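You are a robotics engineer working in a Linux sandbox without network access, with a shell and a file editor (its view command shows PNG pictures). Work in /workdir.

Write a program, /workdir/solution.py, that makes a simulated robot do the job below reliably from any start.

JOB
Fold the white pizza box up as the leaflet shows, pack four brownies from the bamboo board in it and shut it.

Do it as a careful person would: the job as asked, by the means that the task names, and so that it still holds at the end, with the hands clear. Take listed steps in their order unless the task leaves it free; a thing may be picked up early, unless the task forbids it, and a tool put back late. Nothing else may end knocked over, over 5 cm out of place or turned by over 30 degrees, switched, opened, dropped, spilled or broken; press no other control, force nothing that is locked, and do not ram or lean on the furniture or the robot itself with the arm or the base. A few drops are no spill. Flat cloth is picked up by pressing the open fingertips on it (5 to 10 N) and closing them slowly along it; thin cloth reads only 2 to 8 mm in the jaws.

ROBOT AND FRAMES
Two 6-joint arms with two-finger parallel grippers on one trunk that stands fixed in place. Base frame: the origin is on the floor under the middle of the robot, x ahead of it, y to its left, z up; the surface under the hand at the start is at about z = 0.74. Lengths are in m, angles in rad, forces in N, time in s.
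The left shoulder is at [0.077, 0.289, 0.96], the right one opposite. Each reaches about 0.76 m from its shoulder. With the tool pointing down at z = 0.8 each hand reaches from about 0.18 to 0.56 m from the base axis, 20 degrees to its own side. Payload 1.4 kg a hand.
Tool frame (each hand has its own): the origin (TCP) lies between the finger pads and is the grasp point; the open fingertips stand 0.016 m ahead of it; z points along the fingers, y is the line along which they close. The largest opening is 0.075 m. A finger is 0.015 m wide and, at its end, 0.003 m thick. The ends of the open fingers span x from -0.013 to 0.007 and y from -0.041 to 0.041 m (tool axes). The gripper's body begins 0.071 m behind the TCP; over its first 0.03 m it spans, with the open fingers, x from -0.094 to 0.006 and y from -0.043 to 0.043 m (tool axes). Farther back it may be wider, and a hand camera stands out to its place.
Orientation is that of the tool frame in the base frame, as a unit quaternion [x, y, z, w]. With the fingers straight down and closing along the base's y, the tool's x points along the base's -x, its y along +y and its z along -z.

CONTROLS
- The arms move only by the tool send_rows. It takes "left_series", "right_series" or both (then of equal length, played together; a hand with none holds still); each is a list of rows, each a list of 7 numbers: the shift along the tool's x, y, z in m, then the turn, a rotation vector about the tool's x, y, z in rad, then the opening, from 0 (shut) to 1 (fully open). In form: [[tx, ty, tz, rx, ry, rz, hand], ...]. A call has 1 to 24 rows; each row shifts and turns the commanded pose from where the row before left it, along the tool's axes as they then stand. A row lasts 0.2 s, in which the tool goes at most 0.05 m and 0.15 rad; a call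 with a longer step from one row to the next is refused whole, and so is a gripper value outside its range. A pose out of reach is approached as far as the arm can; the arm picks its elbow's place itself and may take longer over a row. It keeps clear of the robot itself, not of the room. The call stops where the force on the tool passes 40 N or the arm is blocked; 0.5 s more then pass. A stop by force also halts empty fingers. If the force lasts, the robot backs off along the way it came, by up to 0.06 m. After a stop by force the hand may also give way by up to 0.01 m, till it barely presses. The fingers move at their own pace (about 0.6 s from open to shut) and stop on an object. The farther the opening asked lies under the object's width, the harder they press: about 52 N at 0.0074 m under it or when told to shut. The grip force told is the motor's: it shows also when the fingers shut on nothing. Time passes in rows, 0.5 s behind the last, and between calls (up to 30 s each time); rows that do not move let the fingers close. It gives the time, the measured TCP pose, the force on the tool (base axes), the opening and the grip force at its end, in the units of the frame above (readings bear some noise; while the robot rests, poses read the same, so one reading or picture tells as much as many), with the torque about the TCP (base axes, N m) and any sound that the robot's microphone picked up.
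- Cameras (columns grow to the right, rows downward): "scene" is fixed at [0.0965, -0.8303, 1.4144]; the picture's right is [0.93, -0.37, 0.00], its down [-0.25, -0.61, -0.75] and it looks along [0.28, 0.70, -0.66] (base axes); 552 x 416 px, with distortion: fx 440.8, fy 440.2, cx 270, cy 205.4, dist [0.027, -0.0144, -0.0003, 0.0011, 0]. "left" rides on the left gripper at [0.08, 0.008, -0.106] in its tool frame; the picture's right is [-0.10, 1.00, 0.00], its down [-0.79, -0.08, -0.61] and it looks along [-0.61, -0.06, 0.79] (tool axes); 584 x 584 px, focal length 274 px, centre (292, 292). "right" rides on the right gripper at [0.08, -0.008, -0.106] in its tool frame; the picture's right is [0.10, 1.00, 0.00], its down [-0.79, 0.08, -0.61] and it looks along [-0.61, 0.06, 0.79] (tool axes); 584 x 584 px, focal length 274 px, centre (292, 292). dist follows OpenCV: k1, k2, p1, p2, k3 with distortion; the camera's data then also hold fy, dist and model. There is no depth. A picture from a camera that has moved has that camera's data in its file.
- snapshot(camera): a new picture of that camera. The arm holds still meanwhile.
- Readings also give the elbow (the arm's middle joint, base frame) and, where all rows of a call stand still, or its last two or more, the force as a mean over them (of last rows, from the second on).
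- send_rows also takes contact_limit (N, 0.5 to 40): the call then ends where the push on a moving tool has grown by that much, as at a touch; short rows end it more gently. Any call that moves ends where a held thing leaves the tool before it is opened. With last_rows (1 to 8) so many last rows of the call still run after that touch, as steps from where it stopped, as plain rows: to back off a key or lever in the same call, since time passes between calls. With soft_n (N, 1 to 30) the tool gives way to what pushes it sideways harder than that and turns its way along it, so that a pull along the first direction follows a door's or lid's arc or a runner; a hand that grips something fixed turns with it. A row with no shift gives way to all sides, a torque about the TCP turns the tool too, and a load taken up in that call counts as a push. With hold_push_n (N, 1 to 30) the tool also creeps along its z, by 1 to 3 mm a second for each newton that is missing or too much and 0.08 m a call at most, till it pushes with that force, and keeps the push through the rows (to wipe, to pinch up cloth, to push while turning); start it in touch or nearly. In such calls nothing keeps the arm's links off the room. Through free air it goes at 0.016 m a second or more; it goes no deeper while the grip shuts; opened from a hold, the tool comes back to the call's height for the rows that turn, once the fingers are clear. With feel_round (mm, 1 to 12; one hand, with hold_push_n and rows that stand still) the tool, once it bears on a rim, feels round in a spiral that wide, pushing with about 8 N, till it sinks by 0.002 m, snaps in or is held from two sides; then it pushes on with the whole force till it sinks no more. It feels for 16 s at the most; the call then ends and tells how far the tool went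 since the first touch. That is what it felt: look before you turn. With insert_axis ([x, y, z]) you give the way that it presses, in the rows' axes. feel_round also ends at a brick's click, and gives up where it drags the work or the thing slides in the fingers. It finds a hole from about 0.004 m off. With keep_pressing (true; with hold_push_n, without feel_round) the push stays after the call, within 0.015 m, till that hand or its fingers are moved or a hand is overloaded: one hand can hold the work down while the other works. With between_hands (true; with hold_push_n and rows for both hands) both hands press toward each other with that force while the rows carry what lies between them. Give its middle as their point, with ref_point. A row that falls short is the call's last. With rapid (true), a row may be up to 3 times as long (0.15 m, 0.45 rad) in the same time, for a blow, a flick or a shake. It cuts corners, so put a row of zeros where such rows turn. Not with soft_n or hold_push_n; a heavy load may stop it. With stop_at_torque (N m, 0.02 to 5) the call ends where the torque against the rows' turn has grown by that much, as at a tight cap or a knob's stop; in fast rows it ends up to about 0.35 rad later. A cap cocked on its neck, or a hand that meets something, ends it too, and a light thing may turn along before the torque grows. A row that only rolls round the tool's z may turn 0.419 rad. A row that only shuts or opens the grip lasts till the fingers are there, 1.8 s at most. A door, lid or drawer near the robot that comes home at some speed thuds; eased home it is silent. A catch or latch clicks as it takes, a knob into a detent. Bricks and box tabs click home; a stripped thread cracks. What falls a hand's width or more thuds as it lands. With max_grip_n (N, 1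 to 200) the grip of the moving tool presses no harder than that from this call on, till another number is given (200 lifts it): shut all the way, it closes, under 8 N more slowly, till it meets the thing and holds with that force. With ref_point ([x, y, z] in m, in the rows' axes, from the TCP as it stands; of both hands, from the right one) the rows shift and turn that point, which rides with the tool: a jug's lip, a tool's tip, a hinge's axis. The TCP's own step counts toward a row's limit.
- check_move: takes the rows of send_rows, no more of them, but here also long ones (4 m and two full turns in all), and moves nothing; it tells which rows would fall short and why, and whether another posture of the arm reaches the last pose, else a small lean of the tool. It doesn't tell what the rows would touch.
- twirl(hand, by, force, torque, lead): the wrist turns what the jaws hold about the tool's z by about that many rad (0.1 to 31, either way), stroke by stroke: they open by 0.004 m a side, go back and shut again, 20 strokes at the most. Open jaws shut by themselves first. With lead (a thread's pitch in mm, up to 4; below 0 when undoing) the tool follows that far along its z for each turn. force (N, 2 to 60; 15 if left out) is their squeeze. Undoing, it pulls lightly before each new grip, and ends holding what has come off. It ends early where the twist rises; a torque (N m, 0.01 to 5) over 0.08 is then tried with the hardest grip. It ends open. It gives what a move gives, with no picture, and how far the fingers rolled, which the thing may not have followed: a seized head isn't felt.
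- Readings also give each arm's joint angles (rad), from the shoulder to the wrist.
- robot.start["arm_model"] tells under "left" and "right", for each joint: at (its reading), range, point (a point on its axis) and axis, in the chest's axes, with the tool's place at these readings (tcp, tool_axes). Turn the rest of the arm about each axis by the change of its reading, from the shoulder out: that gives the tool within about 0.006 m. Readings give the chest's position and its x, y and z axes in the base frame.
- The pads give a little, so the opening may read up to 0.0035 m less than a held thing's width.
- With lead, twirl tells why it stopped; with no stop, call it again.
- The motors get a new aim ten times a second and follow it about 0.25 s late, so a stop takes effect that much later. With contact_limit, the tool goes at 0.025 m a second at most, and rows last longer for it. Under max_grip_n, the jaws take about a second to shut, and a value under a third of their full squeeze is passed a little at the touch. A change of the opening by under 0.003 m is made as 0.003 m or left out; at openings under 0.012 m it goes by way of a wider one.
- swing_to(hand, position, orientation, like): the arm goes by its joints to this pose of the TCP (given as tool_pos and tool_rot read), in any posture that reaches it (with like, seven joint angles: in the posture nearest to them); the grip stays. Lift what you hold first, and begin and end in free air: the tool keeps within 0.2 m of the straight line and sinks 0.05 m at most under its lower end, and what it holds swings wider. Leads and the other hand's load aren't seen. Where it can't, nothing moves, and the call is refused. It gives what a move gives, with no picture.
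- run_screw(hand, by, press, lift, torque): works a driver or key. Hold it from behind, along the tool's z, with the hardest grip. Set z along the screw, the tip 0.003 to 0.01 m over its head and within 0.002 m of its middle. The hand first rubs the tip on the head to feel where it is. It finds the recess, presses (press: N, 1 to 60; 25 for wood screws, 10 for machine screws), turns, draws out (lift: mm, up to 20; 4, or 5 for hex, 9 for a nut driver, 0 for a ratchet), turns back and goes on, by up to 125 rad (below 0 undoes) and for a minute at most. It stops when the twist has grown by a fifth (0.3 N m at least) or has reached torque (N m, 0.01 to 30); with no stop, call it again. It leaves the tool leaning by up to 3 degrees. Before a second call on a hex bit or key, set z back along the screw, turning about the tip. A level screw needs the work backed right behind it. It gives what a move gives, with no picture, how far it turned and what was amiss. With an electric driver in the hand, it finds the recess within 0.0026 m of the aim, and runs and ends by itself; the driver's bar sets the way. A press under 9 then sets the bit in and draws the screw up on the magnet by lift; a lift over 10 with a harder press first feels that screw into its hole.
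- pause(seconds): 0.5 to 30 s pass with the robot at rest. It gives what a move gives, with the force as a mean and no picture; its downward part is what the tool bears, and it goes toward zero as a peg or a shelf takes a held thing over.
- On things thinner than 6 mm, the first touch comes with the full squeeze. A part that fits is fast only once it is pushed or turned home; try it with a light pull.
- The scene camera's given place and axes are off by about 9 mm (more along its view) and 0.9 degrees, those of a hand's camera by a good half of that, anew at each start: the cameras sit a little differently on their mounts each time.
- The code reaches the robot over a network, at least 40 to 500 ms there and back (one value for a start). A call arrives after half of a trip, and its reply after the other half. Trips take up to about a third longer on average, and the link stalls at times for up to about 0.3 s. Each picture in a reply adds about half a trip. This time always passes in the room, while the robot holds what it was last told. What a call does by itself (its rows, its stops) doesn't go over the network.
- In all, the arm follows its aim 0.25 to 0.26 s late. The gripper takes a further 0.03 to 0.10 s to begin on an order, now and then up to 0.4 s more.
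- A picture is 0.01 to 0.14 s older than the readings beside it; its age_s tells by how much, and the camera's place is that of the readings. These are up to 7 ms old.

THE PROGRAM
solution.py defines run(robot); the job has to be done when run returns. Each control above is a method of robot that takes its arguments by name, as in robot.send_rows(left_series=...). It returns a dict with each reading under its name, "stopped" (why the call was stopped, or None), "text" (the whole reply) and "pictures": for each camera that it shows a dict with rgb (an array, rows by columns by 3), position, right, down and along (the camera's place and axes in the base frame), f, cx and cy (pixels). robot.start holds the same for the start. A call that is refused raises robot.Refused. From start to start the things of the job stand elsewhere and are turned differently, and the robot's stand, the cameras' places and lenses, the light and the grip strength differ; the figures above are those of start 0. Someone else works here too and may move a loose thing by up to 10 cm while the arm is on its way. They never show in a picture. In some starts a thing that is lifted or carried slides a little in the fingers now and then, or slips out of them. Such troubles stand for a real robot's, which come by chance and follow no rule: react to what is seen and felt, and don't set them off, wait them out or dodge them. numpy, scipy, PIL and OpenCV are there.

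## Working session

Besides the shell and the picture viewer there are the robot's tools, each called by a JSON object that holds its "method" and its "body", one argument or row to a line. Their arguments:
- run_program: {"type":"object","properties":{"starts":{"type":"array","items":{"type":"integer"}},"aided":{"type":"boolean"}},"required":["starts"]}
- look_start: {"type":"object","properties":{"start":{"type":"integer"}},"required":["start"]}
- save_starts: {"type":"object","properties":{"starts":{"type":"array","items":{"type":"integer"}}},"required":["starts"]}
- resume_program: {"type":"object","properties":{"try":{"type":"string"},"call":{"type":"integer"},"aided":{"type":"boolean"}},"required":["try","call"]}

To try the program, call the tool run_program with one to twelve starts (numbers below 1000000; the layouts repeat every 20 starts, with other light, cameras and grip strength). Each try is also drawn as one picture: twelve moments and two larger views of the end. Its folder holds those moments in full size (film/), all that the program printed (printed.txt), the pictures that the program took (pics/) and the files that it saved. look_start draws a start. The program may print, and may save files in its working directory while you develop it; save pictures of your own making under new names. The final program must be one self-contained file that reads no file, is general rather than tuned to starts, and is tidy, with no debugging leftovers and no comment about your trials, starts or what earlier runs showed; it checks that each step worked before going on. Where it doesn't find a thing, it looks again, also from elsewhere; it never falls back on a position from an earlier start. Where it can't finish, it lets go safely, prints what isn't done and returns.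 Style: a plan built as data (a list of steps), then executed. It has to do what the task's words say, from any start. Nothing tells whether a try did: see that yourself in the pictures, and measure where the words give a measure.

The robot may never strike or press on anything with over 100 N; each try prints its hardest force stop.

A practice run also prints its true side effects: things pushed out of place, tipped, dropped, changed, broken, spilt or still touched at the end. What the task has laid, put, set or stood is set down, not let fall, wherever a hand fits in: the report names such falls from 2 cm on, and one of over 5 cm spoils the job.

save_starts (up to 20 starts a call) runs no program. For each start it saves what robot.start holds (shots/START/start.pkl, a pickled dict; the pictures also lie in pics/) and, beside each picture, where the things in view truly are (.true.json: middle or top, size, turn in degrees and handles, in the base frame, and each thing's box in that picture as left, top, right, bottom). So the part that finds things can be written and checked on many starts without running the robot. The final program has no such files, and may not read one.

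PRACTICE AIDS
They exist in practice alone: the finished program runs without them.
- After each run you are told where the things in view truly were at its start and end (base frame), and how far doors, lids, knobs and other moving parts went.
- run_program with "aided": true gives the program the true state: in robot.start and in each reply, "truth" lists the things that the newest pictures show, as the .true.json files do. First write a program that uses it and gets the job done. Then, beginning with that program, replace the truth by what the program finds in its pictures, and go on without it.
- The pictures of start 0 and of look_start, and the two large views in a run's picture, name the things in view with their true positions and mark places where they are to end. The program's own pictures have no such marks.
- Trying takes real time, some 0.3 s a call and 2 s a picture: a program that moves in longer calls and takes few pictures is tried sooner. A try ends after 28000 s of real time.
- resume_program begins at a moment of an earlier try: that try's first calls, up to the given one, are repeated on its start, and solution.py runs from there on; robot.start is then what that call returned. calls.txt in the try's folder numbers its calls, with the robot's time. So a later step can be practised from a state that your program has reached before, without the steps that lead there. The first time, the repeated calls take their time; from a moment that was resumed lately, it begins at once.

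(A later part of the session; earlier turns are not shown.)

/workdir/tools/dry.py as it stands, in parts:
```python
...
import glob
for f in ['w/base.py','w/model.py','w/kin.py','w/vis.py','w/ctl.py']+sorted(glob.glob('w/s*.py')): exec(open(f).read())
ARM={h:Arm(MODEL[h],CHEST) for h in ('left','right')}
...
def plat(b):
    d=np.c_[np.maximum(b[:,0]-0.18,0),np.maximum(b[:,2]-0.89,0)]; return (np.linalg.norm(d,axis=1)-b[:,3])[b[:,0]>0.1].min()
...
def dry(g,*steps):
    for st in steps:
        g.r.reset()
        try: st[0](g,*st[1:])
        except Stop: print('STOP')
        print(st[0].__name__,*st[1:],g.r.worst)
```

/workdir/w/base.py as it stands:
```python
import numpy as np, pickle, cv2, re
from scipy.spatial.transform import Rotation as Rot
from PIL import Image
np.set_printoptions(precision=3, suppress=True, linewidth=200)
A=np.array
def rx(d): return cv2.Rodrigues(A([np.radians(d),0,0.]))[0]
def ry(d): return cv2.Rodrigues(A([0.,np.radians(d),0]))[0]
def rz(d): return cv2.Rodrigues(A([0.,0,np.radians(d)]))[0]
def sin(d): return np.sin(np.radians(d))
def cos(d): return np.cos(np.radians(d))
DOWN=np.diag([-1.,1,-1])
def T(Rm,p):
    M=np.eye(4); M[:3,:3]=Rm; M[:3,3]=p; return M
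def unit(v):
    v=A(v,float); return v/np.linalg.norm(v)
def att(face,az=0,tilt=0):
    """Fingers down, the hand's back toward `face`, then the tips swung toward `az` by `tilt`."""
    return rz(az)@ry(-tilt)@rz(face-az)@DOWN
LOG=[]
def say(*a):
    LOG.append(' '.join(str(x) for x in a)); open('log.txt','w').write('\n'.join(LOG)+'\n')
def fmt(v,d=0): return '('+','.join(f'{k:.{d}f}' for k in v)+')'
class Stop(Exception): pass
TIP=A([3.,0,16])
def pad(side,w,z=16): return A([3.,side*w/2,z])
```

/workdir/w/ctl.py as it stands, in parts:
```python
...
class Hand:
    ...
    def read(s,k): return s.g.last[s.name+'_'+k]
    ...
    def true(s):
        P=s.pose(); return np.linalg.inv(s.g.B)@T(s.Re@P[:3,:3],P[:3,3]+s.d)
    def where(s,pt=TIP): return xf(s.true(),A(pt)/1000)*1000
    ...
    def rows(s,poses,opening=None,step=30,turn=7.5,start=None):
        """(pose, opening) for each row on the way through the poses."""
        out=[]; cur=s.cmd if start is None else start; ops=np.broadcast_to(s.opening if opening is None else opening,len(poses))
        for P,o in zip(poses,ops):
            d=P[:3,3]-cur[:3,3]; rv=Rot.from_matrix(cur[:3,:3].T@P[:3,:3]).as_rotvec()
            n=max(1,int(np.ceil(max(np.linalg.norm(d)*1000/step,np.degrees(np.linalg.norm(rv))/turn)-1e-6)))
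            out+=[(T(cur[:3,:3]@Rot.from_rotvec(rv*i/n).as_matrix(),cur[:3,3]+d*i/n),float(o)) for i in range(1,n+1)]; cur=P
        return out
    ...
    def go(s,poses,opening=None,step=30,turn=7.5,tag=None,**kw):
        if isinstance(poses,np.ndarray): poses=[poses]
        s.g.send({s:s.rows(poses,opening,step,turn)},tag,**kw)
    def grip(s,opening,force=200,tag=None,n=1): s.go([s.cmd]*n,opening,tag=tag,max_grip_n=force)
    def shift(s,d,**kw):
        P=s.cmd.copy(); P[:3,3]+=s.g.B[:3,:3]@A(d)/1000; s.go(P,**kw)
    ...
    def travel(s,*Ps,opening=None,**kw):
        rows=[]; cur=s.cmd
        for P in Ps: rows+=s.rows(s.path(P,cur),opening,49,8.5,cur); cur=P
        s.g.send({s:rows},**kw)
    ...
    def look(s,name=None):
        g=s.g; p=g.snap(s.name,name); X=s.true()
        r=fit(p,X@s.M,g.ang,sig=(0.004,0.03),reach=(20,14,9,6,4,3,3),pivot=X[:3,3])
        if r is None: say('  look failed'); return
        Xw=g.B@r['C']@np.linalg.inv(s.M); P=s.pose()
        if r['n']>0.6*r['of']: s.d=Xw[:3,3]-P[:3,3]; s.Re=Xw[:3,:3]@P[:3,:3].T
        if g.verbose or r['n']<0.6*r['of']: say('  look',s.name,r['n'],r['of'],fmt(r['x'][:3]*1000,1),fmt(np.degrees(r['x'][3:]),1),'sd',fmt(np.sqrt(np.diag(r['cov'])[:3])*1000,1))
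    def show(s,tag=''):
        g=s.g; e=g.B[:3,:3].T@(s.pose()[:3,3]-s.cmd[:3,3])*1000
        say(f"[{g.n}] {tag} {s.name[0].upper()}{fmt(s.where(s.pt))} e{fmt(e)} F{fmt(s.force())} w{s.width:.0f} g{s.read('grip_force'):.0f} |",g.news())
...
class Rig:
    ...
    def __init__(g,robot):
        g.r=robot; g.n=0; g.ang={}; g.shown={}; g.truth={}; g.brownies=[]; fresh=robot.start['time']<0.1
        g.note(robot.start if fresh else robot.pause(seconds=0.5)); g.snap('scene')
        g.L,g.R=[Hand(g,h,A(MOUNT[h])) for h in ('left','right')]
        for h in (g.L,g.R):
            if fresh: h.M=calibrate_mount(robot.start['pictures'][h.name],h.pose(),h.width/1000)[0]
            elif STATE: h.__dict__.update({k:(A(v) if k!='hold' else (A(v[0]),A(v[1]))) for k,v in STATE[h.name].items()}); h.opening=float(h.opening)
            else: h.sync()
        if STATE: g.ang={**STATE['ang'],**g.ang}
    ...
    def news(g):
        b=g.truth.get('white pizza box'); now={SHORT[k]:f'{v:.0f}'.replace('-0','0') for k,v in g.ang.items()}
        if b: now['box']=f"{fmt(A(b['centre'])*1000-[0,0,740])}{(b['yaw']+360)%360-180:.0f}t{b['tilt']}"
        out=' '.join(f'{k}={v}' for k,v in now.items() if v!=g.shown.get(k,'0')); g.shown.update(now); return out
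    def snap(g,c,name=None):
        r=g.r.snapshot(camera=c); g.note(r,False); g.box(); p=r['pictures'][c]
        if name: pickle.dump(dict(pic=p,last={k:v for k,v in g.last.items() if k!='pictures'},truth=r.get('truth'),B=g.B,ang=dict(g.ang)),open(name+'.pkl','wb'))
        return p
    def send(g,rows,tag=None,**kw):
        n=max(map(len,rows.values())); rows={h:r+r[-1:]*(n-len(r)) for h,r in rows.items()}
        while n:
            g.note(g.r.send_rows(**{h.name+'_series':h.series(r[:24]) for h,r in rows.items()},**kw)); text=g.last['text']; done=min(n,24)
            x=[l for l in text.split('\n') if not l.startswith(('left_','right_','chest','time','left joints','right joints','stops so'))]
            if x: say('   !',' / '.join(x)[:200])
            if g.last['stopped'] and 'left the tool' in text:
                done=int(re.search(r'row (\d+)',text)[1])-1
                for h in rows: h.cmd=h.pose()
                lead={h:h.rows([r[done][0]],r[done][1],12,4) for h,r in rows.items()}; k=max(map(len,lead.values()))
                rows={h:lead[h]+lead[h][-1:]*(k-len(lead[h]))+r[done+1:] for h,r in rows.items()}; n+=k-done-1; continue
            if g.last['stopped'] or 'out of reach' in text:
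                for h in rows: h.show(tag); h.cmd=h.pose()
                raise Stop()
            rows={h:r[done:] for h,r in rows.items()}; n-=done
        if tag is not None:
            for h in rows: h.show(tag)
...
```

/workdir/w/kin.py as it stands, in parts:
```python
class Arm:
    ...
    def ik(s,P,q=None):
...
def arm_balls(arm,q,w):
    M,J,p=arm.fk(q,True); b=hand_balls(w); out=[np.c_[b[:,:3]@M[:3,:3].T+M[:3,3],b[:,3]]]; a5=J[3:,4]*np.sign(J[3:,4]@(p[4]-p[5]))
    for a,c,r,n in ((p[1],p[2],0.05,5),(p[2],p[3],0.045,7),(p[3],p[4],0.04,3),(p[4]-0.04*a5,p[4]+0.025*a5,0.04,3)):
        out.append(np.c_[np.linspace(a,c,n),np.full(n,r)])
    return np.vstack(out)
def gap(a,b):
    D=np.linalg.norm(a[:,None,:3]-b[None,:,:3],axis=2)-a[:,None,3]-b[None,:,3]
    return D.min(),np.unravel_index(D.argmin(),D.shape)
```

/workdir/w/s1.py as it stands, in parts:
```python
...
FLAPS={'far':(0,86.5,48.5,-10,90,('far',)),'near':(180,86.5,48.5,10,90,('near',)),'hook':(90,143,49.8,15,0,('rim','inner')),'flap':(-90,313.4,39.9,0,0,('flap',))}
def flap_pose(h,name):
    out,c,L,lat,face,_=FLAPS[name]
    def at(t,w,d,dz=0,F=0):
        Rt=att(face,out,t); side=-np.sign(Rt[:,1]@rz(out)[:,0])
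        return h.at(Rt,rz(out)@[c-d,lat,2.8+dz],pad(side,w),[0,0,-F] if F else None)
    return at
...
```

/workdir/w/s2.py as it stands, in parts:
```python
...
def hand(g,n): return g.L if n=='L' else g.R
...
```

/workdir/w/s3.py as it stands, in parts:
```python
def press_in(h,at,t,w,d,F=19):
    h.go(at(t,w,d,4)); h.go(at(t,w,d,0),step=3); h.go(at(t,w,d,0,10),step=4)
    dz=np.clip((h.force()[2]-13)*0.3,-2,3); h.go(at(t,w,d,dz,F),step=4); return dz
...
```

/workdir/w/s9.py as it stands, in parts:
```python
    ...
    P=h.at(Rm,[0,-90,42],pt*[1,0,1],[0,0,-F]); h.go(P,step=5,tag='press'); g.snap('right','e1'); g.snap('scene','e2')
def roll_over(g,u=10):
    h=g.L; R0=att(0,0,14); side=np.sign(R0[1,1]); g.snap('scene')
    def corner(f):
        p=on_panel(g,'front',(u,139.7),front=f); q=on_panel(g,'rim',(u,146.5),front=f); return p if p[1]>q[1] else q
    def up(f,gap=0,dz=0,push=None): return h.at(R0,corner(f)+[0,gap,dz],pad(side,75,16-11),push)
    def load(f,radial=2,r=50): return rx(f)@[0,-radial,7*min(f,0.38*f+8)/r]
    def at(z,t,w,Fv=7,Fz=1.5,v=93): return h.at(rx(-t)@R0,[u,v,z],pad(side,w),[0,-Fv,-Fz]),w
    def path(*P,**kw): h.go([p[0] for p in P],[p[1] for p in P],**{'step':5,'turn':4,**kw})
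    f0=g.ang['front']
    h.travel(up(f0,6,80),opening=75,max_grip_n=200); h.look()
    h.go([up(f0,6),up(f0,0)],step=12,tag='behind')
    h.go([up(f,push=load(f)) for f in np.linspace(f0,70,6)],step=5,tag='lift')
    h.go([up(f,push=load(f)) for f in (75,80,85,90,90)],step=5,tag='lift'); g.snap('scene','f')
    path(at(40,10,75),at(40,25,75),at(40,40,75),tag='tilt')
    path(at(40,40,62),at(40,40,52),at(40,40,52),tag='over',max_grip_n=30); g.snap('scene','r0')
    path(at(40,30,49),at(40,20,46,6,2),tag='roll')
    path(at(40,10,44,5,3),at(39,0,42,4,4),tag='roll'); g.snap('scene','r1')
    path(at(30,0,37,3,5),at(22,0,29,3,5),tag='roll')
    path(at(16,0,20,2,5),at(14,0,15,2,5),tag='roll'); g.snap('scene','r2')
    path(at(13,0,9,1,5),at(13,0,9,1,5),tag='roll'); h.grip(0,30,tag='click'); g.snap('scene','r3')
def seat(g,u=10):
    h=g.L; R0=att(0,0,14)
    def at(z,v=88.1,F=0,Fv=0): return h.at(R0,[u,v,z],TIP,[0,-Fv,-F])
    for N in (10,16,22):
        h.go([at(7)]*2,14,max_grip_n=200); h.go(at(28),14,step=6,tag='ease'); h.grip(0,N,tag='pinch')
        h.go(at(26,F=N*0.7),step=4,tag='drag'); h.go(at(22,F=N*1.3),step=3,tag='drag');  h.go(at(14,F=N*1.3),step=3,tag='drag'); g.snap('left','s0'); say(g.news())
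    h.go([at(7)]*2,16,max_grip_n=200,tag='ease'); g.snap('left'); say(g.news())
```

```bash
cd /workdir; cat > tmp/q.py <<'P'
exec(open('tools/dry.py').read())
import itertools
B=T(np.eye(3),[0.38,-0.16,0.74])
def pose(Rm,p,pt=TIP): return B@T(Rm,(A(p)-Rm@pt)/1000)
def balls(h,Rm,p,w):
    q,m=ARM[h].ik(pose(Rm,p)); b=arm_balls(ARM[h],q,w); return b,np.degrees(m)
RS=[]
for u,face,az,t in itertools.product((45,60,72),(-90,-60,30,60,90,120),(0,45,90,135,180,-135,-90),(0,12,24)):
    if t==0 and az: continue
    b,m=balls('right',att(face,az,t),[u,85,52],0)
    if m>8: RS.append((b,u,face,az,t,round(m)))
for ul,lean in itertools.product((10,-10,-30,-50),(8,14,22,30)):
    b,m=balls('left',att(0,0,lean),[ul,88,8],0.01)
    r=sorted([(round(gap(b,x[0])[0]*1000),*x[1:]) for x in RS],reverse=True)
    print(ul,lean,'m',round(m),'plat',round(plat(b)*1000),r[:2],[x for x in r if x[4]==0][:2],[x for x in r if x[4]==12][:1])
P
python3 tmp/q.py
```

```text
10 8 m 31 plat 47 [(-20, 72, 90, 135, 24, 11), (-20, 72, -60, 135, 24, 15)] [(-37, 45, 30, 0, 0, 27), (-38, 60, 30, 0, 0, 24)] [(-28, 72, -60, 180, 12, 10)]
10 14 m 40 plat 53 [(-8, 72, -60, 135, 24, 15), (-15, 60, 60, 135, 24, 9)] [(-32, 72, -60, 0, 0, 32), (-33, 72, 60, 0, 0, 23)] [(-17, 72, -60, 180, 12, 10)]
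10 22 m 51 plat 58 [(-1, 72, -60, 135, 24, 15), (-2, 60, 60, 135, 24, 9)] [(-19, 72, -60, 0, 0, 32), (-25, 72, 60, 0, 0, 23)] [(-4, 72, 60, 135, 12, 15)]
10 30 m 61 plat 50 [(13, 72, -60, 135, 24, 15), (9, 60, 60, 135, 24, 9)] [(-14, 72, 60, 0, 0, 23), (-16, 72, -60, 0, 0, 32)] [(5, 72, 60, 135, 12, 15)]
-10 8 m 35 plat 52 [(-3, 72, -60, 135, 24, 15), (-11, 72, 90, 135, 24, 11)] [(-32, 72, -60, 0, 0, 32), (-34, 72, 120, 0, 0, 32)] [(-12, 72, -60, 180, 12, 10)]
-10 14 m 43 plat 55 [(3, 72, -60, 135, 24, 15), (2, 60, 60, 135, 24, 9)] [(-13, 72, -60, 0, 0, 32), (-25, 72, 90, 0, 0, 27)] [(0, 72, -60, -135, 12, 8)]
-10 22 m 53 plat 41 [(15, 72, -60, 135, 24, 15), (14, 60, 60, 135, 24, 9)] [(-12, 72, -60, 0, 0, 32), (-17, 72, 90, 0, 0, 27)] [(8, 72, 60, 135, 12, 15)]
-10 30 m 62 plat 30 [(31, 72, -60, 135, 24, 15), (25, 60, 60, 135, 24, 9)] [(2, 72, 60, 0, 0, 23), (0, 72, -60, 0, 0, 32)] [(22, 72, -60, 180, 12, 10)]
-30 8 m 38 plat 47 [(11, 72, -60, 135, 24, 15), (3, 60, -60, 135, 24, 18)] [(-13, 72, -60, 0, 0, 32), (-24, 60, -60, 0, 0, 33)] [(0, 72, -60, -135, 12, 8)]
-30 14 m 46 plat 35 [(19, 72, -60, 135, 24, 15), (15, 60, 60, 135, 24, 9)] [(-5, 72, -60, 0, 0, 32), (-11, 60, -60, 0, 0, 33)] [(14, 72, -60, -135, 12, 8)]
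-30 22 m 55 plat 21 [(33, 72, -60, 135, 24, 15), (26, 72, 90, 135, 24, 11)] [(4, 72, -60, 0, 0, 32), (-3, 72, 60, 0, 0, 23)] [(25, 72, -60, 180, 12, 10)]
-30 30 m 63 plat 10 [(50, 72, -60, 135, 24, 15), (41, 72, -60, 180, 12, 10)] [(20, 72, 60, 0, 0, 23), (19, 72, -60, 0, 0, 32)] [(41, 72, -60, 180, 12, 10)]
-50 8 m 41 plat 27 [(25, 72, -60, 135, 24, 15), (17, 60, -60, 135, 24, 18)] [(1, 72, -60, 0, 0, 32), (-6, 60, -60, 0, 0, 33)] [(14, 72, -60, 180, 12, 10)]
-50 14 m 47 plat 15 [(37, 72, -60, 135, 24, 15), (30, 72, -60, 180, 12, 10)] [(9, 72, -60, 0, 0, 32), (0, 60, -60, 0, 0, 33)] [(30, 72, -60, 180, 12, 10)]
-50 22 m 56 plat 1 [(52, 72, -60, 135, 24, 15), (44, 72, -60, 180, 12, 10)] [(22, 72, -60, 0, 0, 32), (15, 72, 60, 0, 0, 23)] [(44, 72, -60, 180, 12, 10)]
-50 30 m 62 plat -10 [(69, 72, -60, 135, 24, 15), (59, 72, -90, 135, 24, 14)] [(37, 72, -60, 0, 0, 32), (36, 72, 60, 0, 0, 23)] [(57, 72, -60, 180, 12, 10)]
```

```bash
cd /workdir; python3 - <<'P'
s=open('w/s9.py').read()
s=s[:s.index('def seat')]+'''def seat(g,u=66):
    h=g.R; X=h.true(); now=h.where(); h.go([h.at(X[:3,:3],now),h.at(X[:3,:3],now+[0,0,8])],step=5,tag='off'); h.shift([0,-10,45]); g.snap('scene')
    Rm=att(-60,150,16)
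    def at(z,F=0): return h.at(Rm,[u,86.5,z],TIP,[0,0,-F])
    h.travel(h.at(Rm,[u,10,85]),at(75),opening=0,max_grip_n=10); h.look('s0'); h.go([at(58),at(53)],step=5,tag='at')
    for F in (6,12,18,24,30): h.go(at(52-F/12,F),step=3,tag='press')
    g.snap('right','s1'); say(g.news())
    h.go([at(52),at(58)],step=4,tag='off'); h.go(at(80))
    g.L.go([g.L.cmd]*2,22,max_grip_n=200,tag='ease'); g.snap('left'); say(g.news())
'''
s=s.replace("def roll_over(g,u=10):\n    h=g.L; R0=att(0,0,14)","def roll_over(g,u=-30):\n    h=g.L; R0=att(0,0,22)")
s=s.replace("path(at(13,0,9,1,5),at(13,0,9,1,5),tag='roll'); h.grip(0,30,tag='click')","path(at(13,0,9,1,3),at(13,0,9,1,3),tag='roll',max_grip_n=12); h.grip(0,12,tag='click')")
open('w/s9.py','w').write(s)
P
./b "(hold_near,),(press_ears,),(drop_near,),(roll_over,),(seat,)"; tools/d "{'far':52,'near':52,'front':39,'rim':32,'inner':46,'far back ear':85,'near back ear':85}" "(0.38,-0.165,0)";  ./b "(roll_over,),(seat,)" 040 23
```

```text
hold_near {'lq': (21, (5, 'j', 3)), 'lplat': (34, 6), 'gap': (70, (5, 39, 16))}
press_ears {'rq': (16, (11, 'j', 3)), 'rplat': (67, 17), 'gap': (35, (17, 39, 2))}
drop_near {'lq': (42, (21, 'j', 3)), 'lplat': (57, 20), 'gap': (30, (20, 17, 2))}
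roll_over {'lq': (38, (23, 'j', 3)), 'lplat': (19, 35), 'gap': (28, (26, 7, 2))}
seat {'rq': (11, (52, 'j', 3)), 'rplat': (50, 51), 'gap': (8, (49, 17, 2)), 'lq': (53, (53, 'j', 3)), 'lplat': (20, 53)}
resume 040_start0 471
```

```bash
cd /workdir; sed -i "s/h.travel(h.at(Rm,\[u,10,85\]),at(75)/h.travel(h.at(Rm,[95,-40,80]),h.at(Rm,[85,40,75]),at(72)/; s/Rm=att(-60,150,16)/Rm=att(-70,145,15)/" w/s9.py; ./b "(hold_near,),(press_ears,),(drop_near,),(roll_over,),(seat,)"; tools/d "{'far':52,'near':52,'front':39,'rim':32,'inner':46,'far back ear':85,'near back ear':85}" "(0.38,-0.165,0)" | tail -1;  ./b "(roll_over,),(seat,)" 040 23
```

```text
seat {'rq': (11, (43, 'j', 3)), 'rplat': (54, 49), 'gap': (12, (51, 8, 10)), 'lq': (53, (53, 'j', 3)), 'lplat': (20, 53)}
resume 040_start0 471
```

{"method": "resume_program", "body": {
  "try": "040_start0",
  "call": 471,
  "aided": true
}}

```text
start 0: the program ran to its end; ended at 719 s after 27 calls; force stops 0; side effects: bake box front is still touched; bake box inner is still touched; picture: runs/043_start0/film.png
truly, at the start (base frame, m): white pizza box middle [0.397, -0.187, 0.741], turned 178.0 degrees; brownie middle [0.341, 0.063, 0.762], turned -86.0 degrees; white pizza box inside top [0.397, -0.188, 0.743], turned 178.0 degrees; brownie middle [0.426, 0.071, 0.762], turned -81.0 degrees; brownie middle [0.417, 0.157, 0.762], turned -88.0 degrees; brownie middle [0.333, 0.148, 0.762], turned -79.0 degrees; bamboo board middle [0.38, 0.11, 0.746], turned -83.0 degrees; white pizza box right side middle [0.286, -0.182, 0.741], turned to 0.0 degrees (shut 90.0, open 0.0); white pizza box front wall middle [0.402, -0.071, 0.741], turned to -0.0 degrees (shut 90.0, open 0.0); white pizza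 box right front ear middle [0.291, -0.065, 0.741], turned to -0.0 degrees (shut 90.0, open 0.0); white pizza box back wall middle [0.392, -0.302, 0.741], turned to -0.0 degrees (shut 90.0, open 0.0); white pizza box wall top middle [0.403, -0.044, 0.741], turned to -0.0 degrees (shut 90.0, open 0.0); white pizza box right back ear middle [0.282, -0.297, 0.741], turned to 0.0 degrees (shut 90.0, open 0.0); white pizza box left side middle [0.507, -0.191, 0.741], turned to 0.0 degrees (shut 90.0, open 0.0); white pizza box inner wall middle [0.404, -0.017, 0.741], turned to 0.0 degrees (shut 90.0, open 0.0); white pizza box left front ear middle [0.512, -0.074, 0.741], turned to -0.0 degrees (shut 90.0, open 0.0)
truly, at the end (base frame, m): white pizza box middle [0.377, -0.168, 0.742], turned -178.0 degrees; brownie middle [0.341, 0.063, 0.762], turned -86.0 degrees; white pizza box inside top [0.378, -0.17, 0.743], turned -178.0 degrees; brownie middle [0.426, 0.071, 0.762], turned -81.0 degrees; brownie middle [0.417, 0.157, 0.762], turned -88.0 degrees; brownie middle [0.333, 0.148, 0.762], turned -79.0 degrees; white pizza box front wall middle [0.375, -0.077, 0.766], turned to 90.1 degrees (shut 90.0, open 0.0); white pizza box inner wall middle [0.375, -0.083, 0.768], turned to 112.8 degrees (shut 90.0, open 0.0); white pizza box right front ear middle [0.317, -0.082, 0.766], turned to 89.7 degrees (shut 90.0, open 0.0); white pizza box wall top middle [0.375, -0.08, 0.791], turned to 67.1 degrees (shut 90.0, open 0.0); white pizza box left front ear middle [0.433, -0.078, 0.766], turned to 89.7 degrees (shut 90.0, open 0.0); white pizza box right side middle [0.29, -0.171, 0.766], turned to 88.2 degrees (shut 90.0, open 0.0); white pizza box left back ear middle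 [0.44, -0.254, 0.766], turned to 90.1 degrees (shut 90.0, open 0.0); white pizza box left side middle [0.465, -0.165, 0.766], turned to 88.2 degrees (shut 90.0, open 0.0); white pizza box right back ear middle [0.32, -0.258, 0.766], turned to 91.0 degrees (shut 90.0, open 0.0); white pizza box back wall middle [0.381, -0.284, 0.742], turned to -0.1 degrees (shut 90.0, open 0.0)
truly, parts that move: white pizza box right side turns from 90 (shut) to 0 (open) degrees: 0 at the start, 0 to 92 on the way, 88.2 at the end; white pizza box front wall turns from 90 (shut) to 0 (open) degrees: -0 at the start, -0 to 90.5 on the way, 90.1 at the end; white pizza box right front ear turns from 90 (shut) to 0 (open) degrees: -0 at the start, -0 to 91.2 on the way, 89.7 at the end; white pizza box back wall turns from 90 (shut) to 0 (open) degrees: -0 at the start, -0.1 to -0 on the way, -0.1 at the end; white pizza box wall top turns from 90 (shut) to 0 (open) degrees: -0 at the start, -0 to 67.1 on the way, 67.1 at the end; white pizza box right back ear turns from 90 (shut) to 0 (open) degrees: 0 at the start, 0 to 104.3 on the way, 91 at the end; white pizza box left side turns from 90 (shut) to 0 (open) degrees: 0 at the start, 0 to 92 on the way, 88.2 at the end; white pizza box inner wall turns from 90 (shut) to 0 (open) degrees: 0 at the start, 0 to 112.9 on the way, 112.8 at the end
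```

```bash
cd /workdir; ./lg
```

```text
== roll_over @2
[6] behind L(-29,133,37) e(1,-1,1) F(-1,2,-1) w75 g0 | N=92 Nf=88 Fb=99 Nb=100 F=92 Ff=90 fr=38 rim=32 in=46 box=(380,-165,1)0t0
[7] lift L(-29,105,50) e(-1,16,-0) F(-0,3,1) w75 g1 | Nf=89 Fb=100 fr=70 rim=33
[8] lift L(-30,89,52) e(-0,18,-0) F(-1,4,3) w75 g0 | Nf=90 fr=90
[10] tilt L(-26,89,43) e(4,12,-10) F(1,6,4) w75 g0 | Nb=101
[11] over L(-30,87,44) e(2,9,-9) F(2,2,1) w52 g1 | Fb=102 Nb=104 box=(379,-167,1)1t0
[13] roll L(-27,88,42) e(3,14,-6) F(-0,7,0) w46 g2 | rim=38 in=52 box=(378,-167,1)1t0
[14] roll L(-29,88,39) e(3,9,2) F(-1,6,4) w43 g1 | rim=48 in=66 box=(378,-167,1)2t0
[16] roll L(-30,90,23) e(3,6,5) F(0,2,6) w29 g2 | Nf=91 Ff=91 rim=57 in=90
   ! stopped in row 4 (left hand): the held thing left the tool; the commanded pose is now the measured one
[18] roll L(-31,91,11) e(3,2,2) F(3,-1,3) w14 g2 | N=89 Nf=90 Fb=90 Nb=94 F=88 Ff=90 rim=66 in=109
[20] roll L(-30,89,11) e(2,-2,1) F(2,-2,2) w8 g52 | Nb=95 rim=67 in=113 box=(378,-168,1)2t0
[21] click L(-29,90,11) e(3,-2,1) F(1,-2,1) w9 g13 | 
== seat @22
[23] off R(11,-35,109) e(10,11,52) F(0,-1,-2) w60 g0 | N=88 Nb=91 box=(378,-168,2)2t0
   ! right hand out of reach, approached as far as the arm can: row 7 (row 7: joint 4 at its end (1 is at the shoulder); short by 0.008 m and 0.07 rad)
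[26] None R(98,-42,138) e(31,-133,64) F(4,-1,-0) w33 g0 | box=(377,-168,2)2t0
STOPPED
[27] end 
```

```bash
cd /workdir; python3 - <<'P'
s=open('w/ctl.py').read()
old="""                for h in rows: h.cmd=h.pose()
                lead="""
new="""                for h in (g.L,g.R):
                    if h not in rows: rows[h]=[(h.cmd,h.opening)]*n
                    h.cmd=h.pose()
                lead="""
assert old in s; s=s.replace(old,new)
s=s.replace("                for h in rows: h.show(tag); h.cmd=h.pose()\n","                for h in rows: h.show(tag)\n                for h in (g.L,g.R): h.cmd=h.pose()\n")
open('w/ctl.py','w').write(s)
P
echo "def sync(g,n): hand(g,n).sync()" >> w/s9.py; ./b "(sync,'R'),(seat,)" 043 22
```

```text
resume 043_start0 493
```

{"method": "resume_program", "body": {
  "try": "043_start0",
  "call": 493,
  "aided": true
}}

```text
start 0: the program ran to its end; ended at 735 s after 20 calls; force stops 0; side effects: none; picture: runs/044_start0/film.png
truly, at the start (base frame, m): white pizza box middle [0.397, -0.187, 0.741], turned 178.0 degrees; brownie middle [0.341, 0.063, 0.762], turned -86.0 degrees; white pizza box inside top [0.397, -0.188, 0.743], turned 178.0 degrees; brownie middle [0.426, 0.071, 0.762], turned -81.0 degrees; brownie middle [0.417, 0.157, 0.762], turned -88.0 degrees; brownie middle [0.333, 0.148, 0.762], turned -79.0 degrees; bamboo board middle [0.38, 0.11, 0.746], turned -83.0 degrees; white pizza box right side middle [0.286, -0.182, 0.741], turned to 0.0 degrees (shut 90.0, open 0.0); white pizza box front wall middle [0.402, -0.071, 0.741], turned to -0.0 degrees (shut 90.0, open 0.0); white pizza box right front ear middle [0.291, -0.065, 0.741], turned to -0.0 degrees (shut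 90.0, open 0.0); white pizza box back wall middle [0.392, -0.302, 0.741], turned to -0.0 degrees (shut 90.0, open 0.0); white pizza box wall top middle [0.403, -0.044, 0.741], turned to -0.0 degrees (shut 90.0, open 0.0); white pizza box right back ear middle [0.282, -0.297, 0.741], turned to 0.0 degrees (shut 90.0, open 0.0); white pizza box left side middle [0.507, -0.191, 0.741], turned to 0.0 degrees (shut 90.0, open 0.0); white pizza box inner wall middle [0.404, -0.017, 0.741], turned to 0.0 degrees (shut 90.0, open 0.0); white pizza box left front ear middle [0.512, -0.074, 0.741], turned to -0.0 degrees (shut 90.0, open 0.0)
truly, at the end (base frame, m): white pizza box middle [0.377, -0.168, 0.742], turned -178.0 degrees; brownie middle [0.341, 0.063, 0.762], turned -86.0 degrees; white pizza box inside top [0.377, -0.169, 0.743], turned -178.0 degrees; brownie middle [0.426, 0.071, 0.762], turned -81.0 degrees; brownie middle [0.417, 0.157, 0.762], turned -88.0 degrees; brownie middle [0.333, 0.148, 0.762], turned -79.0 degrees; white pizza box right front ear middle [0.316, -0.081, 0.766], turned to 89.6 degrees (shut 90.0, open 0.0); white pizza box front wall middle [0.374, -0.076, 0.766], turned to 89.5 degrees (shut 90.0, open 0.0); white pizza box inner wall middle [0.374, -0.083, 0.767], turned to 99.4 degrees (shut 90.0, open 0.0); white pizza box wall top middle [0.374, -0.079, 0.79], turned to 79.6 degrees (shut 90.0, open 0.0); white pizza box left side middle [0.464, -0.165, 0.766], turned to 88.7 degrees (shut 90.0, open 0.0); white pizza box right side middle [0.29, -0.171, 0.766], turned to 88.7 degrees (shut 90.0, open 0.0); white pizza box right back ear middle [0.32, -0.257, 0.766], turned to 91.0 degrees (shut 90.0, open 0.0); white pizza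 box left back ear middle [0.44, -0.254, 0.766], turned to 90.3 degrees (shut 90.0, open 0.0); bamboo board middle [0.38, 0.11, 0.746], turned -83.0 degrees; white pizza box back wall middle [0.381, -0.283, 0.742], turned to -0.2 degrees (shut 90.0, open 0.0)
truly, parts that move: white pizza box right side turns from 90 (shut) to 0 (open) degrees: 0 at the start, 0 to 92 on the way, 88.7 at the end; white pizza box front wall turns from 90 (shut) to 0 (open) degrees: -0 at the start, -0 to 90.5 on the way, 89.5 at the end; white pizza box right front ear turns from 90 (shut) to 0 (open) degrees: -0 at the start, -0 to 91.2 on the way, 89.6 at the end; white pizza box back wall turns from 90 (shut) to 0 (open) degrees: -0 at the start, -0.6 to -0 on the way, -0.2 at the end; white pizza box wall top turns from 90 (shut) to 0 (open) degrees: -0 at the start, -0 to 80.9 on the way, 79.6 at the end; white pizza box right back ear turns from 90 (shut) to 0 (open) degrees: 0 at the start, 0 to 104.3 on the way, 91 at the end; white pizza box left side turns from 90 (shut) to 0 (open) degrees: 0 at the start, 0 to 92 on the way, 88.7 at the end; white pizza box inner wall turns from 90 (shut) to 0 (open) degrees: 0 at the start, 0 to 112.9 on the way, 99.4 at the end
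```

```bash
cd /workdir; ./lg
```

```text
== sync R @2
== seat @3
[4] off R(1,-46,54) e(1,0,-0) F(1,-1,-1) w60 g0 | N=88 Nf=90 Fb=90 Nb=91 F=88 Ff=90 fr=90 rim=67 in=113 box=(378,-168,2)2t0
[9] at R(66,86,55) e(-0,-1,2) F(4,0,1) w0 g0 | box=(377,-168,2)2t0
[10] press R(66,83,48) e(-1,2,6) F(-2,-1,6) w0 g0 | 
[11] press R(66,83,46) e(-1,8,13) F(-1,-2,14) w0 g0 | 
[12] press R(66,83,44) e(-3,13,21) F(3,-2,22) w0 g0 | rim=68 in=112
[13] press R(64,83,41) e(-6,18,28) F(5,-3,28) w0 g0 | bk=-1 rim=73 in=107
   ! heard: click, click
[14] press R(62,81,36) e(-8,23,32) F(2,-3,32) w0 g0 | N=89 bk=0 F=89 rim=81 in=100

[16] off R(67,86,57) e(1,-0,-1) F(3,1,-0) w0 g0 | 
[18] ease L(-31,87,10) e(0,-0,-1) F(-0,-0,-0) w22 g0 | rim=80 in=99

[20] end 
```

```bash
cd /workdir; cp w/s9.py w/s4.py; cat > w/s9.py <<'P'
FLAPS.update({'far wing':(0,81.2,41.2,-235,-90,('far wing',)),'near wing':(180,81.2,41.2,235,-90,('near wing',))})
def up(g,n,mm=80,w=None): hand(g,n).shift([0,0,mm],opening=w)
def fold_flat(g,name,top=160,d=48,r=26):
    h=g.R; at=flap_pose(h,name); g.snap('scene'); a0=g.ang[name]
    def tw(a):
        x,z=d+r*cos(a)+1.4*sin(a),r*sin(a)-1.4*cos(a)-1.4; return np.degrees(np.arctan2(z,x)),np.hypot(x,z)
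    h.travel(at(0,75,d,70),opening=75,max_grip_n=200); h.go(at(0,75,d,45)); h.look(); dz=press_in(h,at,-1,75,d)
    P=[(6,74),(12,72)]+[tw(a) for a in np.arange(70,top+1,10)]
    for i in range(0,len(P),3): h.go([at(t,w,d,dz,19) for t,w in P[i:i+3]],[w for t,w in P[i:i+3]],turn=3,max_grip_n=30,tag='fold')
    P=P[-2::-2]+[(0,75)]; h.go([at(t,w,d,dz,12) for t,w in P],[w for t,w in P],turn=4,max_grip_n=200,tag='open')
    h.go(at(0,75,d,4),step=4); h.go(at(0,75,d,80),tag='up'); g.snap('scene'); say(g.news())
P
./b "(raise_side,'far wing',2),(fold_flat,'far wing'),(raise_side,'near wing',2),(fold_flat,'near wing'),(raise_side,'flap',2)"; tools/d "{}" "(0.377,-0.168,2)"; ./b "(up,'L'),(park,'L'),(raise_side,'far wing'),(fold_flat,'far wing')" 044 19
```

```text
raise_side far wing 2 {'rq': (16, (4, 'j', 3)), 'rplat': (56, 26), 'gap': (373, (4, 11, 2))}
fold_flat far wing {'rq': (32, (51, 'j', 3)), 'rplat': (63, 44), 'gap': (399, (51, 11, 2))}
raise_side near wing 2 {'rq': (16, (68, 'j', 3)), 'rplat': (27, 75), 'gap': (402, (86, 7, 2))}
fold_flat near wing {'rq': (23, (98, 'j', 3)), 'rplat': (47, 93), 'gap': (399, (100, 7, 2))}
raise_side flap 2 {'rq': (32, (102, 'j', 3)), 'rplat': (62, 124), 'gap': (389, (133, 7, 24))}
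resume 044_start0 512
```

```bash
cd /workdir; ./b "(via,'R',-70,(95,-40,85),145,10),(up,'L'),(park,'L'),(raise_side,'far wing'),(fold_flat,'far wing')" 044 19
```

```text
resume 044_start0 512
```

{"method": "resume_program", "body": {
  "try": "044_start0",
  "call": 512,
  "aided": true
}}

```text
start 0: the program ran to its end; ended at 862 s after 86 calls; force stops 0; side effects: none; picture: runs/045_start0/film.png
truly, at the start (base frame, m): white pizza box middle [0.397, -0.187, 0.741], turned 178.0 degrees; brownie middle [0.341, 0.063, 0.762], turned -86.0 degrees; white pizza box inside top [0.397, -0.188, 0.743], turned 178.0 degrees; brownie middle [0.426, 0.071, 0.762], turned -81.0 degrees; brownie middle [0.417, 0.157, 0.762], turned -88.0 degrees; brownie middle [0.333, 0.148, 0.762], turned -79.0 degrees; bamboo board middle [0.38, 0.11, 0.746], turned -83.0 degrees; white pizza box right side middle [0.286, -0.182, 0.741], turned to 0.0 degrees (shut 90.0, open 0.0); white pizza box front wall middle [0.402, -0.071, 0.741], turned to -0.0 degrees (shut 90.0, open 0.0); white pizza box right front ear middle [0.291, -0.065, 0.741], turned to -0.0 degrees (shut 90.0, open 0.0); white pizza box back wall middle [0.392, -0.302, 0.741], turned to -0.0 degrees (shut 90.0, open 0.0); white pizza box wall top middle [0.403, -0.044, 0.741], turned to -0.0 degrees (shut 90.0, open 0.0); white pizza box right back ear middle [0.282, -0.297, 0.741], turned to 0.0 degrees (shut 90.0, open 0.0); white pizza box left side middle [0.507, -0.191, 0.741], turned to 0.0 degrees (shut 90.0, open 0.0); white pizza box inner wall middle [0.404, -0.017, 0.741], turned to 0.0 degrees (shut 90.0, open 0.0); white pizza box left front ear middle [0.512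, -0.074, 0.741], turned to -0.0 degrees (shut 90.0, open 0.0)
truly, at the end (base frame, m): white pizza box middle [0.365, -0.165, 0.742], turned 177.0 degrees; brownie middle [0.341, 0.063, 0.762], turned -86.0 degrees; white pizza box inside top [0.365, -0.167, 0.743], turned 177.0 degrees; brownie middle [0.426, 0.071, 0.762], turned -81.0 degrees; brownie middle [0.417, 0.157, 0.762], turned -88.0 degrees; brownie middle [0.333, 0.148, 0.762], turned -79.0 degrees; white pizza box left lid wing middle [0.44, -0.399, 0.76], turned to 79.6 degrees (shut 90.0, open 0.0); white pizza box lid middle [0.355, -0.391, 0.741], turned to 0.0 degrees (shut 90.0, open 0.0); white pizza box lid flap middle [0.35, -0.497, 0.742], turned to 0.2 degrees (shut 90.0, open 0.0); white pizza box left back ear middle [0.421, -0.256, 0.766], turned to 90.1 degrees (shut 90.0, open 0.0); white pizza box back wall middle [0.36, -0.281, 0.742], turned to -0.0 degrees (shut 90.0, open 0.0); white pizza box right lid wing middle [0.254, -0.39, 0.742], turned to 1.4 degrees (shut 90.0, open 0.0); white pizza box right back ear middle [0.301, -0.25, 0.766], turned to 90.8 degrees (shut 90.0, open 0.0); bamboo board middle [0.38, 0.11, 0.746], turned -83.0 degrees; white pizza box left side middle [0.452, -0.169, 0.766], turned to 88.6 degrees (shut 90.0, open 0.0); white pizza box right side middle [0.278, -0.161, 0.766], turned to 88.6 degrees (shut 90.0, open 0.0)
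truly, parts that move: white pizza box right side turns from 90 (shut) to 0 (open) degrees: 0 at the start, 0 to 89 on the way, 88.6 at the end; white pizza box front wall turns from 90 (shut) to 0 (open) degrees: -0 at the start, -0 to 90.1 on the way, 89.5 at the end; white pizza box right front ear turns from 90 (shut) to 0 (open) degrees: -0 at the start, -0 to 89.7 on the way, 89.7 at the end; white pizza box back wall turns from 90 (shut) to 0 (open) degrees: -0 at the start, -0.6 to 0.1 on the way, -0 at the end; white pizza box wall top turns from 90 (shut) to 0 (open) degrees: -0 at the start, -0 to 80.9 on the way, 79.6 at the end; white pizza box right back ear turns from 90 (shut) to 0 (open) degrees: 0 at the start, 0 to 95.6 on the way, 90.8 at the end; white pizza box left side turns from 90 (shut) to 0 (open) degrees: 0 at the start, 0 to 88.7 on the way, 88.6 at the end; white pizza box inner wall turns from 90 (shut) to 0 (open) degrees: 0 at the start, 0 to 112.8 on the way, 99.4 at the end
```

```bash
cd /workdir; ./lg
```

```text
== via R -70 (95, -40, 85) 145 10 @2
== up L @3
== park L @4
== raise_side far wing @5
[15] squeeze dz-0.3 t-2.6 R(67,-237,-2) e(-0,6,15) F(-0,-2,23) w52 g7 | N=89 Nf=90 Fb=90 Nb=91 F=89 Ff=90 fr=90 rim=80 in=99 box=(378,-168,2)2t0
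[16] roll R(67,-236,-3) e(15,3,15) F(1,-1,24) w51 g10 | Fw=17
[17] roll R(58,-236,-13) e(26,-3,19) F(-6,-1,21) w14 g0 | Fw=8 box=(380,-168,2)2t0
[19] up R(69,-234,49) e(0,1,2) F(-3,1,1) w64 g0 | box=(379,-167,2)2t0
[27] squeeze dz0.2 t-1.0 R(63,-235,-1) e(-3,7,15) F(1,-2,25) w51 g14 | 
[28] roll R(65,-235,-3) e(14,4,15) F(1,-0,24) w50 g8 | Fw=26
[29] roll R(69,-235,-6) e(36,-2,27) F(0,-1,17) w36 g10 | Fw=46 box=(377,-166,2)1t0
[31] up R(70,-234,48) e(0,1,0) F(-3,1,0) w65 g0 | Fw=23 box=(375,-166,1)1t0
[39] squeeze dz-0.6 t-1.0 R(64,-234,-1) e(-2,8,16) F(1,-1,25) w49 g14 | box=(375,-166,2)1t0
[40] roll R(64,-233,-3) e(14,6,15) F(-1,0,26) w46 g12 | Fw=41
[41] roll R(69,-235,-5) e(36,-2,28) F(1,-1,17) w34 g9 | Fw=64 box=(374,-165,2)0t0
[43] up R(69,-235,48) e(-0,-0,0) F(-3,0,0) w64 g0 | Fw=31 box=(370,-165,2)-1t0
[51] squeeze dz0.2 t-1.0 R(68,-235,-0) e(-1,7,15) F(0,-2,25) w41 g13 | 
[52] roll R(69,-234,-2) e(15,5,14) F(-1,-1,26) w39 g12 | Fw=48
[53] roll R(73,-235,-4) e(36,-1,27) F(-2,0,20) w30 g10 | Fw=74 box=(370,-164,2)-1t0
[55] up R(74,-235,48) e(-0,-0,1) F(-3,1,0) w65 g0 | Fw=37 box=(369,-164,1)-2t0
[63] squeeze dz0.4 t-1.0 R(67,-235,-0) e(-1,7,14) F(1,-2,24) w37 g7 | Fw=40 box=(369,-164,2)-2t0
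[64] close R(77,-237,0) e(11,3,11) F(1,-1,18) w22 g4 | Fw=68
[65] roll R(77,-236,3) e(-1,-1,0) F(2,0,1) w2 g38 | Fw=96 box=(367,-163,2)-2t0
[66] over R(75,-235,6) e(-2,-1,-0) F(3,-1,0) w2 g27 | Fw=105 Nw=1 box=(365,-163,4)-2t2
[68] let go R(75,-237,9) e(-0,-1,1) F(-1,0,0) w55 g0 | Fw=54 box=(365,-165,1)-3t0
== fold_flat far wing @69
[78] fold R(30,-235,-2) e(22,2,15) F(-4,-1,28) w62 g0 | Fw=86 box=(365,-165,2)-3t0
[79] fold R(31,-235,-2) e(28,0,20) F(-4,-1,26) w50 g0 | Fw=107
[80] fold R(31,-234,-2) e(31,0,22) F(-5,-0,25) w38 g0 | Fw=126
[81] fold R(33,-234,-0) e(27,2,17) F(-4,-2,24) w26 g0 | Fw=156
[82] open R(34,-236,1) e(2,4,8) F(-0,-1,14) w74 g0 | Fw=80
[84] up R(33,-235,82) e(-0,0,-1) F(2,-0,-1) w74 g0 | 

[86] end 
```

```bash
cd /workdir; ./b "(fold_flat,'far wing',170),(raise_side,'near wing'),(fold_flat,'near wing',170),(raise_side,'flap')" 045 85
```

```text
resume 045_start0 597
```

```bash
cd /workdir; ls; wc -l w/*.py; cat b; cat lg
```

```text
__pycache__
b
build.sh
dev
e1.pkl
e2.pkl
f.pkl
f105.pkl
f2.pkl
f65.pkl
f75.pkl
f85.pkl
f95.pkl
far.pkl
lg
near.pkl
pics
r0.pkl
r1.pkl
r2.pkl
r3.pkl
runs
s1.pkl
shots
solution.py
start0
tmp
tools
w
   25 w/base.py
  133 w/ctl.py
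   44 w/kin.py
    3 w/model.py
   39 w/s1.py
   50 w/s2.py
   27 w/s3.py
   49 w/s4.py
   11 w/s9.py
  145 w/vis.py
  526 total
#!/bin/bash
# ./b "STEPS expr" [run n]   (n: the log's call number in that run; prints the call to resume from)
cd /workdir; cat w/base.py w/model.py w/kin.py w/vis.py w/ctl.py w/s*.py > solution.py
[ -n "$2" ] && python3 - $2 $3 <<'Q'
import sys,pickle,glob
d=glob.glob(f'runs/{sys.argv[1]}_*')[0]; S=pickle.load(open(d+'/states.pkl','rb')); n=int(sys.argv[2])
last=int(open(d+'/calls.txt').read().strip().split('\n')[-1].split()[0])
open('solution.py','a').write(f'STATE={S[n]!r}\n'); print('resume',d[5:],last-max(S)+n)
Q
[ -n "$1" ] && echo "STEPS=[$1]" >> solution.py; python3 -m py_compile solution.py
#!/bin/bash
cd /workdir; R=$(ls -d runs/* | tail -1); cat $R/log.txt; tail -5 $R/printed.txt
```

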